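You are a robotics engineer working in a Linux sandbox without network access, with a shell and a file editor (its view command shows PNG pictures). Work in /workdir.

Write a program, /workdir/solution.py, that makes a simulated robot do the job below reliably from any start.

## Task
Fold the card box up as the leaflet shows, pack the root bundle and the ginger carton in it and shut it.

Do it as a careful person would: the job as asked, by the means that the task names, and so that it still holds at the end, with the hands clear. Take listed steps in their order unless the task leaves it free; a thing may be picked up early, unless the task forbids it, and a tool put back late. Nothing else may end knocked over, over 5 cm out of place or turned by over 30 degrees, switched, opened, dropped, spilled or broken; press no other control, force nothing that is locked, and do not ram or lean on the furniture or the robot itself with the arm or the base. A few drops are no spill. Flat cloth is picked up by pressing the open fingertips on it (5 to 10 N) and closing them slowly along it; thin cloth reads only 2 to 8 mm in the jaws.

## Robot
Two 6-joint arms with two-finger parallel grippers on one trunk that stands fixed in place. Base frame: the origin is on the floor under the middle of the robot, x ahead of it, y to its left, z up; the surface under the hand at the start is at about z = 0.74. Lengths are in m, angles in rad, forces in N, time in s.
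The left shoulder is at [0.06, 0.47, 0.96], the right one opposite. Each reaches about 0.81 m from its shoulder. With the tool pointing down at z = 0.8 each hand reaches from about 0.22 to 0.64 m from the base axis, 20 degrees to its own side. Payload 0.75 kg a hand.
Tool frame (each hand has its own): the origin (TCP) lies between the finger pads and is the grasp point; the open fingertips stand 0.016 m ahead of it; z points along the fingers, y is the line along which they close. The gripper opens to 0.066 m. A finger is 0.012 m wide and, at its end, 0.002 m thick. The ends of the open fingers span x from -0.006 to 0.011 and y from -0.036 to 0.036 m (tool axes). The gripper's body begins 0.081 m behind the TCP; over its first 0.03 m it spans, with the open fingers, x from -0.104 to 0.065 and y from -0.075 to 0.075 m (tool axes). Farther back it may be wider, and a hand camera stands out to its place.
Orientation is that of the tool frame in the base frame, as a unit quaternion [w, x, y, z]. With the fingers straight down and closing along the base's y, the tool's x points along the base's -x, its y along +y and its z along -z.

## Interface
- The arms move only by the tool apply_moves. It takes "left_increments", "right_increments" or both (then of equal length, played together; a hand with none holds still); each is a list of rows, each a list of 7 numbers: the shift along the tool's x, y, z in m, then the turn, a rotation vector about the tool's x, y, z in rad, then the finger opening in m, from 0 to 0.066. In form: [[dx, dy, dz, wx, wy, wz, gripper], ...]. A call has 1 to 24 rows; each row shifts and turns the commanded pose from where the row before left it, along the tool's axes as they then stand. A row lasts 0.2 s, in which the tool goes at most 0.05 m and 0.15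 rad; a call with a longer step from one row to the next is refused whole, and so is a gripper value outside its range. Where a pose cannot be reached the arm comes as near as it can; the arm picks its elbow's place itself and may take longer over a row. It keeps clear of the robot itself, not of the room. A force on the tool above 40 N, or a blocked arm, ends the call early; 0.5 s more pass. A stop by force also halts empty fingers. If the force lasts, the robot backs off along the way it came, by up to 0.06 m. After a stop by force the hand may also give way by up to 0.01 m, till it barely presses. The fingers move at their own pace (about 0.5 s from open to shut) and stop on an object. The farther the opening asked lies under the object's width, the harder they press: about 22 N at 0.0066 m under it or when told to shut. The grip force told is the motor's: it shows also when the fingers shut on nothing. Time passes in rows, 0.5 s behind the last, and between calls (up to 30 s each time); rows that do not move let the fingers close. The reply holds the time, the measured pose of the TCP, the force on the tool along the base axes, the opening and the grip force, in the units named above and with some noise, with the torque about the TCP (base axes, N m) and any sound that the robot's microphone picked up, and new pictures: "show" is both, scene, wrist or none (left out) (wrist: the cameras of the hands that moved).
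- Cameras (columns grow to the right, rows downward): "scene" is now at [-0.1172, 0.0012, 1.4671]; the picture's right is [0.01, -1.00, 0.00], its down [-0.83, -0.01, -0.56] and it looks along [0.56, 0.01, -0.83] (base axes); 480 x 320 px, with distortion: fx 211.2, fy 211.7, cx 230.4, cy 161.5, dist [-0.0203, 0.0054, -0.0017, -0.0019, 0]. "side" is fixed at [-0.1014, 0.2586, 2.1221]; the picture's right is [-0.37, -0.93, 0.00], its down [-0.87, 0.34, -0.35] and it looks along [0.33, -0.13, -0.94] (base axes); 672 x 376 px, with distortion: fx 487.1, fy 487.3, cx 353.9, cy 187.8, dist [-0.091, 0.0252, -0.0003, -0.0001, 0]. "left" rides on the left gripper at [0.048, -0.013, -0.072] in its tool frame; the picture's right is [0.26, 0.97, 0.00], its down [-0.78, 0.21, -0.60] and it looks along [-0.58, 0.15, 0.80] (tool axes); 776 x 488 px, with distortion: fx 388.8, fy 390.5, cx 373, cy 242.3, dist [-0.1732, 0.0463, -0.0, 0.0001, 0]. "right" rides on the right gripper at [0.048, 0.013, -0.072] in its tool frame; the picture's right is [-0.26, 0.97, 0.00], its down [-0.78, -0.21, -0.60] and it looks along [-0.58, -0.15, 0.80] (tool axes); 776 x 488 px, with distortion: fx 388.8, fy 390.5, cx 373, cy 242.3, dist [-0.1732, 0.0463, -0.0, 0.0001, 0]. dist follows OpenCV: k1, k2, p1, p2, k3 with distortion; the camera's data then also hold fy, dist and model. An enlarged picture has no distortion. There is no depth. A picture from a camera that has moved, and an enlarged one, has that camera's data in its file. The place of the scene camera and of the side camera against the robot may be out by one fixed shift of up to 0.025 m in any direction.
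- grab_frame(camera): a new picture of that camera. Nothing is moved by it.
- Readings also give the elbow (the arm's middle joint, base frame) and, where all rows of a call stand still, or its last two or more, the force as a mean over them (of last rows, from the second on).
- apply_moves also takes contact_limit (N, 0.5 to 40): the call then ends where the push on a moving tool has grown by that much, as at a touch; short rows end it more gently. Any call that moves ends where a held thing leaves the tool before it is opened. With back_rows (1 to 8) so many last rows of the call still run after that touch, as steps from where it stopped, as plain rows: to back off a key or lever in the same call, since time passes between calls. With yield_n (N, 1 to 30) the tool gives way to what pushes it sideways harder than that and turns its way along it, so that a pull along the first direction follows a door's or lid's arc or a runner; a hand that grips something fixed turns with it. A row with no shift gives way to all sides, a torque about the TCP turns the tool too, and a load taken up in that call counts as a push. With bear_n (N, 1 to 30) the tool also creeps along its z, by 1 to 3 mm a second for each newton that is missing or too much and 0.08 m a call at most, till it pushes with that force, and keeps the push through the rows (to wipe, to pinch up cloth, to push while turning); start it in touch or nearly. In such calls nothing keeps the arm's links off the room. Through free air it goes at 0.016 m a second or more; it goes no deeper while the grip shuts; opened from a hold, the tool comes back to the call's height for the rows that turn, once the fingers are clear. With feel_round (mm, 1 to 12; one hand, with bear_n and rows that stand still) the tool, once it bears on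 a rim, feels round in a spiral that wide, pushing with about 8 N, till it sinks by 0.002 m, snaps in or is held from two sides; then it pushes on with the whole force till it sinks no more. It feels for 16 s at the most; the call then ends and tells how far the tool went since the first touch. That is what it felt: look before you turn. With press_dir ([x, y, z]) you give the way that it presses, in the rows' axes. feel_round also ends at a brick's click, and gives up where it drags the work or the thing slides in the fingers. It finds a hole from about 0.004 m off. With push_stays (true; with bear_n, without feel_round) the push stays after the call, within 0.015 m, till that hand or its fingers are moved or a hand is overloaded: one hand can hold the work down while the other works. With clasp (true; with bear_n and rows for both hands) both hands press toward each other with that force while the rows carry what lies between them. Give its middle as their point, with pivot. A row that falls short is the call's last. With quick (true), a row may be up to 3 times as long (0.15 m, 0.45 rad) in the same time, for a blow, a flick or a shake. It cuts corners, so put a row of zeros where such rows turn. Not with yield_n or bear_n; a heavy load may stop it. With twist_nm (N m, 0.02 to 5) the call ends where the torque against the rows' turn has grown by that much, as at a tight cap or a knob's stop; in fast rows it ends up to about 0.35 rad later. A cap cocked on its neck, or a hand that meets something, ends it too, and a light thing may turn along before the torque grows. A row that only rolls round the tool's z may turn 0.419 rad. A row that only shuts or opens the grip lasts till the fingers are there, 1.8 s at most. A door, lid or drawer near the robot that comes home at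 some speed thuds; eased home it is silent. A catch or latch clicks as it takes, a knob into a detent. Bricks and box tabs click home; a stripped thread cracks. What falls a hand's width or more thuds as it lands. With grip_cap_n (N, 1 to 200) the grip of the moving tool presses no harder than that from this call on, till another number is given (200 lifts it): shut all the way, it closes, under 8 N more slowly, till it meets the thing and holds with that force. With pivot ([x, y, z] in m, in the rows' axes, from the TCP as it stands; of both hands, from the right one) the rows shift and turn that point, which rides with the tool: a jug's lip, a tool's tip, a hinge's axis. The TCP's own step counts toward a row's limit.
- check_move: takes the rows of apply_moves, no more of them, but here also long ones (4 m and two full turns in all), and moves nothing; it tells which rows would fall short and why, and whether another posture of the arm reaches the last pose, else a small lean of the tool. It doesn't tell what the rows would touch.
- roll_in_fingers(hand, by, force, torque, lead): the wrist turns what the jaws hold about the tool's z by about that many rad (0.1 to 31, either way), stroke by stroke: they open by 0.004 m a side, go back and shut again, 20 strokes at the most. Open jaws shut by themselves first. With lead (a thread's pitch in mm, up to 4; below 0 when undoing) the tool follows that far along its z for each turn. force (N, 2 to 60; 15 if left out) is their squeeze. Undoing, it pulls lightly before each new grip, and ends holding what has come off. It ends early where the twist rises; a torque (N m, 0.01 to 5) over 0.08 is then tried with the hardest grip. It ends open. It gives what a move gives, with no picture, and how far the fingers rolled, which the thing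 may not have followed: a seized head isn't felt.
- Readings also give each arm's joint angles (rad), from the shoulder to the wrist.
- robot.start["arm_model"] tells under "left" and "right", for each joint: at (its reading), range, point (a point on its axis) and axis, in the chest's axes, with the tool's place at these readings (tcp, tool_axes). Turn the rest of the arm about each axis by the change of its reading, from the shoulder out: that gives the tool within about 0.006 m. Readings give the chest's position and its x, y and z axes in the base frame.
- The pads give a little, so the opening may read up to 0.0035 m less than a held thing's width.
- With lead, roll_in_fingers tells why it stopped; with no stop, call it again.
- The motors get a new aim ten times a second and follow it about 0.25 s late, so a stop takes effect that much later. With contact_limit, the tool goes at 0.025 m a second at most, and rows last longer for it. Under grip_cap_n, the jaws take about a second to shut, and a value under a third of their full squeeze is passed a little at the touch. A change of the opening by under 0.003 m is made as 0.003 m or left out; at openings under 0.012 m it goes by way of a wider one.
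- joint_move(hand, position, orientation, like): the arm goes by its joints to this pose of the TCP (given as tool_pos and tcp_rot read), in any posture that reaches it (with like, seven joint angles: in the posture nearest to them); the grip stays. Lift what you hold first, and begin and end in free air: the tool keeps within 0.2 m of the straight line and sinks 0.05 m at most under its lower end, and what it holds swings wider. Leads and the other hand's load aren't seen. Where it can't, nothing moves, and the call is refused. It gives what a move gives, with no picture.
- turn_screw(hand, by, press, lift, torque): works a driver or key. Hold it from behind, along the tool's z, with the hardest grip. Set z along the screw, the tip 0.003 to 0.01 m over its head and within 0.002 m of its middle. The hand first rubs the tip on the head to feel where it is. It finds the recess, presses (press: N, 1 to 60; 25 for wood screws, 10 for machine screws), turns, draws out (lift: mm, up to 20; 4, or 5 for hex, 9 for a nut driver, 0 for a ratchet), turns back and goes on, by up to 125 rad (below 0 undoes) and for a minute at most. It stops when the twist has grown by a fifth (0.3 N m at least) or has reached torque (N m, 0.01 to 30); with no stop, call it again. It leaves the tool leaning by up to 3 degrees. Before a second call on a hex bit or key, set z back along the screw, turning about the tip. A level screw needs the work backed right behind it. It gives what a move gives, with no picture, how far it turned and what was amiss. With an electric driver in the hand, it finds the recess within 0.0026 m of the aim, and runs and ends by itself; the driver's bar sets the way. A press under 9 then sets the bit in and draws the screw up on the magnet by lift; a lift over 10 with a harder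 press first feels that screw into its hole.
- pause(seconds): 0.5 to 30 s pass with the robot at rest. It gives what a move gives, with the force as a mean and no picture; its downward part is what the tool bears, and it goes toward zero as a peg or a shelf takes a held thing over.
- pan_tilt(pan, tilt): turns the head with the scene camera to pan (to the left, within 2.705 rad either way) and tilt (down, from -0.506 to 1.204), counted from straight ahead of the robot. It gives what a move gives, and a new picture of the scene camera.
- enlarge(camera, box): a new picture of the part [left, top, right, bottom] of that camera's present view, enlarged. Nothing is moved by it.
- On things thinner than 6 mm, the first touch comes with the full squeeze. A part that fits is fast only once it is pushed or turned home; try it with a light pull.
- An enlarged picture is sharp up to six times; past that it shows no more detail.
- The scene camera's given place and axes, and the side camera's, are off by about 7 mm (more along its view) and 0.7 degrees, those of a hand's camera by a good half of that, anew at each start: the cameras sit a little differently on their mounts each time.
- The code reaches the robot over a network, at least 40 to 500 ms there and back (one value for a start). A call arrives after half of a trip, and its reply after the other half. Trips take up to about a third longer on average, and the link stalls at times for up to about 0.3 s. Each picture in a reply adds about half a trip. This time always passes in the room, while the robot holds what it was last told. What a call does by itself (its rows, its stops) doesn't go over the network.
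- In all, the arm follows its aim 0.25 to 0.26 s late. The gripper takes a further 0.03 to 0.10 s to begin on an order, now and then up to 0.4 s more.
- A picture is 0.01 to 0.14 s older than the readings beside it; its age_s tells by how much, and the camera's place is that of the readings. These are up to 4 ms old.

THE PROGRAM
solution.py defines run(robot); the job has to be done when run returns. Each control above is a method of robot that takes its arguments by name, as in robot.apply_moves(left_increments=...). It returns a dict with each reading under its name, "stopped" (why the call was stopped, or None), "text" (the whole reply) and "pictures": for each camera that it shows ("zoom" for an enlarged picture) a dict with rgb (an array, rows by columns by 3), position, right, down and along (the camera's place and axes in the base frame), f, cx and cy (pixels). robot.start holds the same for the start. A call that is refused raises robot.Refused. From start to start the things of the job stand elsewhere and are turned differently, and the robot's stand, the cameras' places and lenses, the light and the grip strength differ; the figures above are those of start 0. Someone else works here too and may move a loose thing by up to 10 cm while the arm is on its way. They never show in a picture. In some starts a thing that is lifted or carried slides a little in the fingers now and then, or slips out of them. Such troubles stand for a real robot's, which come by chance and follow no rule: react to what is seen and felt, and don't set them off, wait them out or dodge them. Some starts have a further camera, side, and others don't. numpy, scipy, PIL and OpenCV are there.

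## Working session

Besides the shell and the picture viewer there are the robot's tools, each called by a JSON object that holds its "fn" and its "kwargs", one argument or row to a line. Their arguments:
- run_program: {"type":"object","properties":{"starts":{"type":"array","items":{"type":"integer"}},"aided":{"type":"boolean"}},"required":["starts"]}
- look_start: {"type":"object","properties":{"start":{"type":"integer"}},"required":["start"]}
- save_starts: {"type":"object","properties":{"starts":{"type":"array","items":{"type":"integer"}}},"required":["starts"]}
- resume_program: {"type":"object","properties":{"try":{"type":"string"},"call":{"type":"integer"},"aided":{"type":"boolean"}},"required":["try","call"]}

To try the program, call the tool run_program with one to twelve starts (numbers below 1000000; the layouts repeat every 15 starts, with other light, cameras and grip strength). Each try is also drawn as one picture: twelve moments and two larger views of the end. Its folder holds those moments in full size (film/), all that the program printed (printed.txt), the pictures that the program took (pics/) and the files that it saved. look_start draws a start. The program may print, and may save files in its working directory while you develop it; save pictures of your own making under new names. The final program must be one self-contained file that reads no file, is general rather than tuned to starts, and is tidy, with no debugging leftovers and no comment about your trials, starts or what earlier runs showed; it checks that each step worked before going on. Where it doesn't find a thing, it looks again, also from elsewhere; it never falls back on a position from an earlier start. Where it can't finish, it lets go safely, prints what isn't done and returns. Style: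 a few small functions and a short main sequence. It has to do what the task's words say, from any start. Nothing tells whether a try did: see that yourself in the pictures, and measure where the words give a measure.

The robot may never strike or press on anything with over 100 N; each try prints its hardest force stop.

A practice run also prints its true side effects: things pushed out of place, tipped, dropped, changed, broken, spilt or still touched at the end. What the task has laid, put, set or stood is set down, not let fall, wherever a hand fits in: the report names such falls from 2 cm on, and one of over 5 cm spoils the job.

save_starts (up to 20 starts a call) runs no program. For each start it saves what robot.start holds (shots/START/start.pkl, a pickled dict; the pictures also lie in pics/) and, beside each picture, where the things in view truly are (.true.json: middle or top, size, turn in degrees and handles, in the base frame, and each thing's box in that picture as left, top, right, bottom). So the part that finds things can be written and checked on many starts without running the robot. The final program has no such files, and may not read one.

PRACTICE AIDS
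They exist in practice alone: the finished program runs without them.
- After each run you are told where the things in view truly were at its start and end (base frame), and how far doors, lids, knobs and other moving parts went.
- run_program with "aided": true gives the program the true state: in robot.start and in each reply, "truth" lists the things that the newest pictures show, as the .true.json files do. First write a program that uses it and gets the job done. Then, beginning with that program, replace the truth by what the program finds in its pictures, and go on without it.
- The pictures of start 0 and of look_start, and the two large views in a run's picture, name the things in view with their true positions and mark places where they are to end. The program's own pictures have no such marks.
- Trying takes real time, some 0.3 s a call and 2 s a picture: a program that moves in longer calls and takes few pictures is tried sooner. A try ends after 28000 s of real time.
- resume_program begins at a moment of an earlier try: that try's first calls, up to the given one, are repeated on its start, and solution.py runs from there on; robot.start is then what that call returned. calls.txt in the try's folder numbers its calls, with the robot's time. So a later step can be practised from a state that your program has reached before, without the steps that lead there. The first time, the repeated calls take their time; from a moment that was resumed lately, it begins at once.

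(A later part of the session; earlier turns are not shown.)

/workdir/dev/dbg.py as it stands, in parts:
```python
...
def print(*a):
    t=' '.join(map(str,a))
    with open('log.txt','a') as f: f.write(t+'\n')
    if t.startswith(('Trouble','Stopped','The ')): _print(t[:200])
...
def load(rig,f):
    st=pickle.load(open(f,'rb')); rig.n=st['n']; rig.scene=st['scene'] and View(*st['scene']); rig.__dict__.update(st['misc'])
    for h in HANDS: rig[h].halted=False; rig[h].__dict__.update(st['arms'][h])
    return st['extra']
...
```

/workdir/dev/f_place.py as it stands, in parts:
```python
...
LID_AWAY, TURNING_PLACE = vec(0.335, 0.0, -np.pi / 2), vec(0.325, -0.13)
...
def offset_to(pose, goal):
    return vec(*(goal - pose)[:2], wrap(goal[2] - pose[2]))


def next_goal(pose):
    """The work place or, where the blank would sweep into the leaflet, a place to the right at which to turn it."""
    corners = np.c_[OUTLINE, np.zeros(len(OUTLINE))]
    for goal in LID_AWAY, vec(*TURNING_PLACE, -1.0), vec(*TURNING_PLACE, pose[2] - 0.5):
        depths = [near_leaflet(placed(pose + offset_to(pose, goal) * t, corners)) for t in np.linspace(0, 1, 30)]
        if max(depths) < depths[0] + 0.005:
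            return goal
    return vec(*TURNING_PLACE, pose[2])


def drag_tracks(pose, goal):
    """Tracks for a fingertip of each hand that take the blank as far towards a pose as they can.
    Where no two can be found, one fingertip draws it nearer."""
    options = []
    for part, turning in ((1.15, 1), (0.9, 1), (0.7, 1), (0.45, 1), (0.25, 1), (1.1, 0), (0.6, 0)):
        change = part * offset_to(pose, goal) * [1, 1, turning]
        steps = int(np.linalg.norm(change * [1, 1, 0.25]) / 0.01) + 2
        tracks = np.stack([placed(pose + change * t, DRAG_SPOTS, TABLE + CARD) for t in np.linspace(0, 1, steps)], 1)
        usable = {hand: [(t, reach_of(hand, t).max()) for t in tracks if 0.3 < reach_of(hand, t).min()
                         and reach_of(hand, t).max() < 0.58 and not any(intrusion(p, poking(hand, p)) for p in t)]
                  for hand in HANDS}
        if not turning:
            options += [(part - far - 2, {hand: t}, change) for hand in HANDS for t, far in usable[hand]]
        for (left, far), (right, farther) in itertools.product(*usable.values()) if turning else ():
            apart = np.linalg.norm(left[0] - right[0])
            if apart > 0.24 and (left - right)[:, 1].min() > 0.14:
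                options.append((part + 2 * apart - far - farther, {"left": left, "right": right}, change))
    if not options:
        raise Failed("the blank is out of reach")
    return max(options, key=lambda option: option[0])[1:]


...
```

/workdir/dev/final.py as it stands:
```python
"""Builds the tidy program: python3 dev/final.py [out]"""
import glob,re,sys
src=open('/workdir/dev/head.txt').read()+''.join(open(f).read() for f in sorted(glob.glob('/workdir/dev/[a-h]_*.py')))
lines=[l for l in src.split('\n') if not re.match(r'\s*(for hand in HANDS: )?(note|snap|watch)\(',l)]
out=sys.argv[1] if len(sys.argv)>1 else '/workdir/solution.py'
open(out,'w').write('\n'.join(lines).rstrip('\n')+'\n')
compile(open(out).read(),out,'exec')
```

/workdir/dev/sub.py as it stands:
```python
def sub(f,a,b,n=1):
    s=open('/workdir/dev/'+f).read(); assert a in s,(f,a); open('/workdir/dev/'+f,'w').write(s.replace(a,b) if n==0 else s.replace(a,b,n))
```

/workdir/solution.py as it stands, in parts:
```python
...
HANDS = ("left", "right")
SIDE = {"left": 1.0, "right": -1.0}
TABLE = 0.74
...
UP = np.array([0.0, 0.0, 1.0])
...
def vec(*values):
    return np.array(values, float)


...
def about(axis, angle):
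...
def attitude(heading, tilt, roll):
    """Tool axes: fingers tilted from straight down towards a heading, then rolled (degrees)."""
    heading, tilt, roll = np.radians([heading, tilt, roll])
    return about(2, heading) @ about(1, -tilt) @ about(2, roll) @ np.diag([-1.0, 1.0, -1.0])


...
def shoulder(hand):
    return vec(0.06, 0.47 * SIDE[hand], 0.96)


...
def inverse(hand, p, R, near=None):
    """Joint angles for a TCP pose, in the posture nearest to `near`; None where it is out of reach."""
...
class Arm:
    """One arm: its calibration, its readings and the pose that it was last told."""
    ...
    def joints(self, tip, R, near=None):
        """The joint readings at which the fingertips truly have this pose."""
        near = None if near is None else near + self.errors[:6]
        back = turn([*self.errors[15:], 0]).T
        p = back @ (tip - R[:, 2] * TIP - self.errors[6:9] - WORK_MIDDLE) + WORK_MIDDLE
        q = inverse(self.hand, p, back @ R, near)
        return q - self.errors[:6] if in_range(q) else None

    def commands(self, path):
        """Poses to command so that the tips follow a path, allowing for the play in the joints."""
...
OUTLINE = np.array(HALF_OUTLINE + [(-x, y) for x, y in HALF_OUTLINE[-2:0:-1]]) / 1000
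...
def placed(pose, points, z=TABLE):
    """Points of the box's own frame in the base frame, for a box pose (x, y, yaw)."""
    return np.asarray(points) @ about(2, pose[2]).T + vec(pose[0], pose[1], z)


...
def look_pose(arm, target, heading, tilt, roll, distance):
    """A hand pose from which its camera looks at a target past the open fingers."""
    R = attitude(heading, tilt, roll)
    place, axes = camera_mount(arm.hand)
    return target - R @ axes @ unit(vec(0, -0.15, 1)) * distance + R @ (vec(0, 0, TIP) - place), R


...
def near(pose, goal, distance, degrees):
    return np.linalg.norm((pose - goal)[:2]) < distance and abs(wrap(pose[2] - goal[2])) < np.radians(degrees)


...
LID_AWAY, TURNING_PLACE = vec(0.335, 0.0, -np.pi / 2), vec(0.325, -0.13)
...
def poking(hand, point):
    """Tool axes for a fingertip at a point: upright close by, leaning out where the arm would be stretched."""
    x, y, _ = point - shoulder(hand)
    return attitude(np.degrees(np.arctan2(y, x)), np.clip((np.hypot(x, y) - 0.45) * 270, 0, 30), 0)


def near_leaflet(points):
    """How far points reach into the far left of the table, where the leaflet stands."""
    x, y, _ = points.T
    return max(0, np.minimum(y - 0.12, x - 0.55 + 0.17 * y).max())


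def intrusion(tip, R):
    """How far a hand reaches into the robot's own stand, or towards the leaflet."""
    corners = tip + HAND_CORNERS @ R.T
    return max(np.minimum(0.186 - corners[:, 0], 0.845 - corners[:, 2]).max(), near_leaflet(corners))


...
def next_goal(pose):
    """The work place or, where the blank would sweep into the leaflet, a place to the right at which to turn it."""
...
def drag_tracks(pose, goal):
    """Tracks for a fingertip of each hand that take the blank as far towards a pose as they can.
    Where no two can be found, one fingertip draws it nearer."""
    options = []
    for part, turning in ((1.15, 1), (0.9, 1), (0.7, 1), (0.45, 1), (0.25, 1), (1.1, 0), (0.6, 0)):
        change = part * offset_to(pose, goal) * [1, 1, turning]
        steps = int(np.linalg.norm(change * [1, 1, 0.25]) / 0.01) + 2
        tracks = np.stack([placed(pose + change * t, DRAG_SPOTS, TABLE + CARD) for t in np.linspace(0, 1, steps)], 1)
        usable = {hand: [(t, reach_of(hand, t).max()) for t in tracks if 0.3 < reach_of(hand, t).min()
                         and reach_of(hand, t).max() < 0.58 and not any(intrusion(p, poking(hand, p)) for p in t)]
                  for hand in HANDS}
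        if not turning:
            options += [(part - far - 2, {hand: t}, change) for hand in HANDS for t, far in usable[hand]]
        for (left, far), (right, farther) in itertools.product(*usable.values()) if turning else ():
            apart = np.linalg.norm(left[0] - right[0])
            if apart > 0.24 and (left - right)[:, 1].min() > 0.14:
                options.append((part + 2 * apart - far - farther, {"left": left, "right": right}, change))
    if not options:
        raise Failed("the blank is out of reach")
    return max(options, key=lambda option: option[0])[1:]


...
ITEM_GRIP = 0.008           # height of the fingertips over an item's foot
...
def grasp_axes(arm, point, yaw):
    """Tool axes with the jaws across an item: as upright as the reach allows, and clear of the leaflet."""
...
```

```bash
cd /workdir; cat > dev/mc.py <<'E'
import sys, json, numpy as np
sys.path.insert(0,'/workdir')
from solution import *
from multiprocessing import Pool
P=np.array(json.load(open('/workdir/dev/poses.json')))
C=np.array([placed(p,vec(0,0.063,0))[:2] for p in P])
corners=np.c_[OUTLINE,np.zeros(len(OUTLINE))]
def mkarm(hand):
    a=Arm.__new__(Arm); a.hand=hand; a.errors=np.zeros(17); a.q=inverse(hand,vec(0.27,0.5*SIDE[hand],1.036),attitude(0,0,0)); a.sense=np.zeros(6); return a
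def blank(seed):
    r=np.random.default_rng(seed)
    while True:
        c=r.uniform(C.min(0)-0.03,C.max(0)+0.03); yaw=r.uniform(-np.pi,np.pi)
        pose=vec(*(c-(about(2,yaw)@vec(0,0.063,0))[:2]),yaw)
        pts=placed(pose,corners)
        if pts[:,0].min()>0.11 and near_leaflet(pts)<0.07: break
    p0=pose.copy(); depth0=near_leaflet(pts); worst=0
    for n in range(20):
        if near(pose,LID_AWAY,0.012,4): return ('ok',n,p0,worst)
        try:
            tracks,change=drag_tracks(pose,next_goal(pose))
            for hand,t in tracks.items():
                mkarm(hand).commands([(p,poking(hand,p),0,np.zeros(3)) for p in t])
        except Failed as e: return (str(e),n,p0,pose)
        k=r.uniform(0.7,0.9)
        worst=max(worst,max(near_leaflet(placed(pose+k*change*t,corners)) for t in np.linspace(0,1,8))-depth0)
        pose=pose+k*change+r.normal(0,1,3)*[0.002,0.002,0.01]
    return ('too many',20,p0,pose)
def item(a):
    x,y,yaw=a; hand='left' if y>0 else 'right'; arm=mkarm(hand)
    point=vec(x,y,TABLE+ITEM_GRIP); dx,dy,_=point-shoulder(hand)
    tip,R=look_pose(arm,point,np.degrees(np.arctan2(dy,dx)),0,0,0.23)
    if arm.joints(tip,R) is None: return 'look'
    R=grasp_axes(arm,point,yaw)
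    for z in (0,0.035,0.077):
        if arm.joints(point+UP*z,R) is None: return 'grasp'
    if intrusion(point,R)>0.03: return 'intr'
    return ''
if __name__=='__main__':
    print('centres',C.min(0),C.max(0))
    with Pool(8) as pool:
        res=pool.map(blank,range(300))
        print(np.bincount([r[1] for r in res if r[0]=='ok']), 'leaflet depth growth max',np.sort([r[3] for r in res if r[0]=='ok'])[-5:])
        for r in res:
            if r[0]!='ok': print(r[0],r[1],r[2].round(3),r[3].round(3))
        for x in np.arange(0.22,0.72,0.04):
            row=[]
            for y in np.arange(-0.64,0.65,0.08):
                o=pool.map(item,[(x,y,yaw) for yaw in np.radians(np.arange(0,180,20))])
                bad=[v for v in o if v]
                row.append('%s%d'%(bad[0][0],len(bad)) if bad else ' .')
            print('%.2f'%x,' '.join(row))
E
nproc; timeout 560 python3 dev/mc.py
```

```text
2
centres [ 0.34778608 -0.14191107] [0.4885609  0.13734668]
[ 0 23 64 58 60 40 22 14 14  1] leaflet depth growth max [0.03534768 0.04491427 0.04513791 0.05357554 0.0599876 ]
the blank is out of reach 0 [0.471 0.087 1.09 ] [0.471 0.087 1.09 ]
the blank is out of reach 0 [0.535 0.063 0.69 ] [0.535 0.063 0.69 ]
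the blank is out of reach 0 [0.553 0.067 1.452] [0.553 0.067 1.452]
the blank is out of reach 0 [0.565 0.044 1.265] [0.565 0.044 1.265]
0.22  .  .  .  .  .  .  .  .  .  .  .  .  .  .  .  .  .
0.26  .  .  .  .  .  .  .  .  .  .  .  .  .  .  .  .  .
0.30  .  .  .  .  .  .  .  .  .  .  .  .  .  .  .  .  .
0.34  .  .  .  .  .  .  .  .  .  .  .  .  .  .  .  .  .
0.38  .  .  .  .  .  .  .  .  .  .  .  .  .  .  . i1  .
0.42  .  .  .  .  .  .  .  .  .  .  .  . i1  . i5 i9 i9
0.46  .  .  .  .  .  .  .  .  .  .  . i2 i9 i9 i9 i9 i9
0.50  .  .  .  .  .  .  .  .  .  . i9 i9 i9 i9 i9 i9 i9
0.54  .  .  .  .  .  .  .  . l9 i6 i9 i9 i9 i9 i9 i9 i9
0.58  .  .  .  .  .  .  . l9 l9 l9 i9 i9 i9 i9 i9 i9 i9
0.62  .  .  .  .  .  .  . l9 l9 l9 i9 i9 i9 i9 i9 i9 i9
0.66  .  .  .  .  .  . l9 l9 l9 l9 l9 i9 i9 i9 i9 i9 i9
0.70 l9  .  .  . l9 l9 l9 l9 l9 l9 l9 l9 l9 i9 i9 i9 l9
```

```bash
cd /workdir; cat > dev/mc2.py <<'E'
import sys, json, numpy as np, importlib.util
spec=importlib.util.spec_from_file_location('sol',sys.argv[1]); sol=importlib.util.module_from_spec(spec); spec.loader.exec_module(sol); globals().update({k:v for k,v in vars(sol).items() if not k.startswith('__')})
from multiprocessing import Pool
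P=np.array(json.load(open('/workdir/dev/poses.json')))
C=np.array([placed(p,vec(0,0.063,0))[:2] for p in P])
corners=np.c_[OUTLINE,np.zeros(len(OUTLINE))]
def mkarm(hand):
    a=Arm.__new__(Arm); a.hand=hand; a.errors=np.zeros(17); a.q=inverse(hand,vec(0.27,0.5*SIDE[hand],1.036),attitude(0,0,0)); a.sense=np.zeros(6); return a
def blank(seed):
    r=np.random.default_rng(abs(seed))
    while seed>=0:
        c=r.uniform(C.min(0)-0.03,C.max(0)+0.03); yaw=r.uniform(-np.pi,np.pi)
        pose=vec(*(c-(about(2,yaw)@vec(0,0.063,0))[:2]),yaw)
        pts=placed(pose,corners)
        if pts[:,0].min()>0.11 and near_leaflet(pts)<0.07: break
    if seed<0: pose=P[-seed-1].copy()
    p0=pose.copy(); depth0=worst=near_leaflet(placed(pose,corners))
    for n in range(20):
        if near(pose,LID_AWAY,0.012,4): return ('ok',n,p0,depth0,worst)
        try:
            tracks,change=drag_tracks(pose,next_goal(pose))
            for hand,t in tracks.items():
                mkarm(hand).commands([(p,poking(hand,p),0,np.zeros(3)) for p in t])
        except Failed as e: return (str(e),n,p0,pose)
        k=r.uniform(0.7,0.9)
        worst=max(worst,max(near_leaflet(placed(pose+k*change*t,corners)) for t in np.linspace(0,1,8)))
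        pose=pose+k*change+r.normal(0,1,3)*[0.002,0.002,0.01]
    return ('too many',20,p0,pose)
if __name__=='__main__':
    with Pool(2) as pool:
        for r in pool.map(blank,range(-1,-16,-1)): print(r[0],r[1],r[2].round(2),'%.3f %.3f'%r[3:5],end=' | ')
        res=pool.map(blank,range(int(sys.argv[2])))
    print(); print(np.bincount([r[1] for r in res if r[0]=='ok']))
    for r in sorted([r for r in res if r[0]=='ok'],key=lambda r:r[3]-r[4])[:12]: print(r[1],r[2].round(3),'%.3f %.3f'%r[3:5])
    for r in res:
        if r[0]!='ok': print(r[0],r[1],r[2].round(3),r[3].round(3))
E
sed 's/(1.1, 0), (0.6, 0))/(1.1, 0), (0.6, 0), (0.3, 0))/' solution.py > /tmp/sol2.py; diff solution.py /tmp/sol2.py; timeout 570 python3 dev/mc2.py /tmp/sol2.py 600
```

```text
1061c1061
<     for part, turning in ((1.15, 1), (0.9, 1), (0.7, 1), (0.45, 1), (0.25, 1), (1.1, 0), (0.6, 0)):
---
>     for part, turning in ((1.15, 1), (0.9, 1), (0.7, 1), (0.45, 1), (0.25, 1), (1.1, 0), (0.6, 0), (0.3, 0)):
ok 3 [ 0.34 -0.04 -0.6 ] 0.040 0.040 | ok 2 [ 0.34 -0.17 -0.32] 0.000 0.002 | ok 5 [0.5  0.01 0.16] 0.066 0.066 | ok 1 [ 0.31 -0.01 -1.26] 0.022 0.022 | ok 4 [ 0.39 -0.05  2.6 ] 0.000 0.000 | ok 4 [ 0.35  0.07 -0.1 ] 0.000 0.000 | ok 1 [ 0.33  0.07 -2.61] 0.000 0.000 | ok 2 [ 0.38  0.09 -2.53] 0.000 0.000 | ok 2 [ 0.4   0.01 -2.86] 0.000 0.000 | ok 1 [ 0.37 -0.11 -2.19] 0.000 0.000 | ok 3 [ 0.46 -0.03 -2.84] 0.000 0.000 | ok 5 [0.38 0.06 0.45] 0.000 0.000 | ok 1 [ 0.34 -0.   -1.93] 0.000 0.000 | ok 2 [ 0.29  0.09 -1.69] 0.023 0.023 | ok 6 [0.4  0.04 0.14] 0.000 0.000 | 
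[  0  65 128  98 126  74  49  32  20   4   4]
3 [ 0.448 -0.103 -1.082] 0.000 0.060
4 [ 0.469 -0.194 -0.8  ] 0.000 0.058
3 [ 0.408 -0.151 -0.833] 0.000 0.055
4 [ 0.44  -0.158 -0.769] 0.000 0.054
4 [ 0.42  -0.213 -0.745] 0.000 0.045
3 [ 0.36  -0.158 -0.956] 0.000 0.045
4 [ 0.388 -0.183 -0.94 ] 0.000 0.045
4 [ 0.312 -0.202 -0.977] 0.000 0.035
2 [ 0.375 -0.159 -1.174] 0.000 0.032
2 [ 0.423 -0.172 -1.234] 0.000 0.031
2 [ 0.427 -0.157 -1.285] 0.000 0.028
4 [ 0.404 -0.168 -1.201] 0.000 0.027
```

```bash
cd /workdir/dev; cat sub.py; python3 - <<'E'
from sub import sub
sub('f_place.py','(1.1, 0), (0.6, 0))','(1.1, 0), (0.6, 0), (0.3, 0))')
sub('f_place.py','''def next_goal(pose):
    """The work place or, where the blank would sweep into the leaflet, a place to the right at which to turn it."""
    corners = np.c_[OUTLINE, np.zeros(len(OUTLINE))]
    for goal in LID_AWAY, vec(*TURNING_PLACE, -1.0), vec(*TURNING_PLACE, pose[2] - 0.5):
        depths = [near_leaflet(placed(pose + offset_to(pose, goal) * t, corners)) for t in np.linspace(0, 1, 30)]
''','''def blank_near_leaflet(pose):
    return near_leaflet(placed(pose, np.c_[OUTLINE, np.zeros(len(OUTLINE))]))


def next_goal(pose):
    """The work place or, where the blank would sweep into the leaflet, a place to the right at which to turn it."""
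    for goal in LID_AWAY, vec(*TURNING_PLACE, -1.0), vec(*TURNING_PLACE, pose[2] - 0.5):
        depths = [blank_near_leaflet(pose + offset_to(pose, goal) * t) for t in np.linspace(0, 1, 30)]
''')
sub('f_place.py','''            options += [(part - far - 2, {hand: t}, change) for hand in HANDS for t, far in usable[hand]]
''','''            merit = part - 2 - 30 * blank_near_leaflet(pose + 0.8 * change)
            options += [(merit - far, {hand: t}, change) for hand in HANDS for t, far in usable[hand]]
''')
E
cd ..; python3 dev/final.py; diff dev/final_063.txt solution.py; timeout 570 python3 dev/mc2.py solution.py 600
```

```text
def sub(f,a,b,n=1):
    s=open('/workdir/dev/'+f).read(); assert a in s,(f,a); open('/workdir/dev/'+f,'w').write(s.replace(a,b) if n==0 else s.replace(a,b,n))
1046a1047,1050
> def blank_near_leaflet(pose):
>     return near_leaflet(placed(pose, np.c_[OUTLINE, np.zeros(len(OUTLINE))]))
> 
> 
1049d1052
<     corners = np.c_[OUTLINE, np.zeros(len(OUTLINE))]
1051c1054
<         depths = [near_leaflet(placed(pose + offset_to(pose, goal) * t, corners)) for t in np.linspace(0, 1, 30)]
---
>         depths = [blank_near_leaflet(pose + offset_to(pose, goal) * t) for t in np.linspace(0, 1, 30)]
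1061c1064
<     for part, turning in ((1.15, 1), (0.9, 1), (0.7, 1), (0.45, 1), (0.25, 1), (1.1, 0), (0.6, 0)):
---
>     for part, turning in ((1.15, 1), (0.9, 1), (0.7, 1), (0.45, 1), (0.25, 1), (1.1, 0), (0.6, 0), (0.3, 0)):
1069c1072,1073
<             options += [(part - far - 2, {hand: t}, change) for hand in HANDS for t, far in usable[hand]]
---
>             merit = part - 2 - 30 * blank_near_leaflet(pose + 0.8 * change)
>             options += [(merit - far, {hand: t}, change) for hand in HANDS for t, far in usable[hand]]
ok 3 [ 0.34 -0.04 -0.6 ] 0.040 0.040 | ok 2 [ 0.34 -0.17 -0.32] 0.000 0.002 | ok 5 [0.5  0.01 0.16] 0.066 0.066 | ok 1 [ 0.31 -0.01 -1.26] 0.022 0.022 | ok 4 [ 0.39 -0.05  2.6 ] 0.000 0.000 | ok 4 [ 0.35  0.07 -0.1 ] 0.000 0.000 | ok 1 [ 0.33  0.07 -2.61] 0.000 0.000 | ok 2 [ 0.38  0.09 -2.53] 0.000 0.000 | ok 2 [ 0.4   0.01 -2.86] 0.000 0.000 | ok 1 [ 0.37 -0.11 -2.19] 0.000 0.000 | ok 3 [ 0.46 -0.03 -2.84] 0.000 0.000 | ok 5 [0.38 0.06 0.45] 0.000 0.000 | ok 1 [ 0.34 -0.   -1.93] 0.000 0.000 | ok 2 [ 0.29  0.09 -1.69] 0.023 0.023 | ok 6 [0.4  0.04 0.14] 0.000 0.000 | 
[  0  65 129 101 121  75  49  32  20   4   4]
4 [ 0.469 -0.194 -0.8  ] 0.000 0.028
5 [ 0.42  -0.213 -0.745] 0.000 0.025
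3 [ 0.44  -0.158 -0.769] 0.000 0.018
3 [ 0.408 -0.151 -0.833] 0.000 0.018
3 [ 0.448 -0.103 -1.082] 0.000 0.016
2 [ 0.437 -0.155 -1.429] 0.000 0.011
5 [ 0.505 -0.123  1.401] 0.000 0.008
2 [ 0.322  0.19  -2.315] 0.003 0.009
3 [ 0.29  -0.011 -0.776] 0.024 0.029
3 [ 0.499 -0.186 -0.236] 0.000 0.005
4 [0.473 0.032 1.702] 0.049 0.053
4 [ 0.398  0.026 -0.249] 0.057 0.062
```

```bash
cd /workdir; cp solution.py dev/final_065.txt; cp dev/f_place.py dev/bak/; grep -n "note(\|watch(\|snap(\|pickle\|open(\|truth" solution.py; awk 'length>120' solution.py | wc -l
```

```text
0
```

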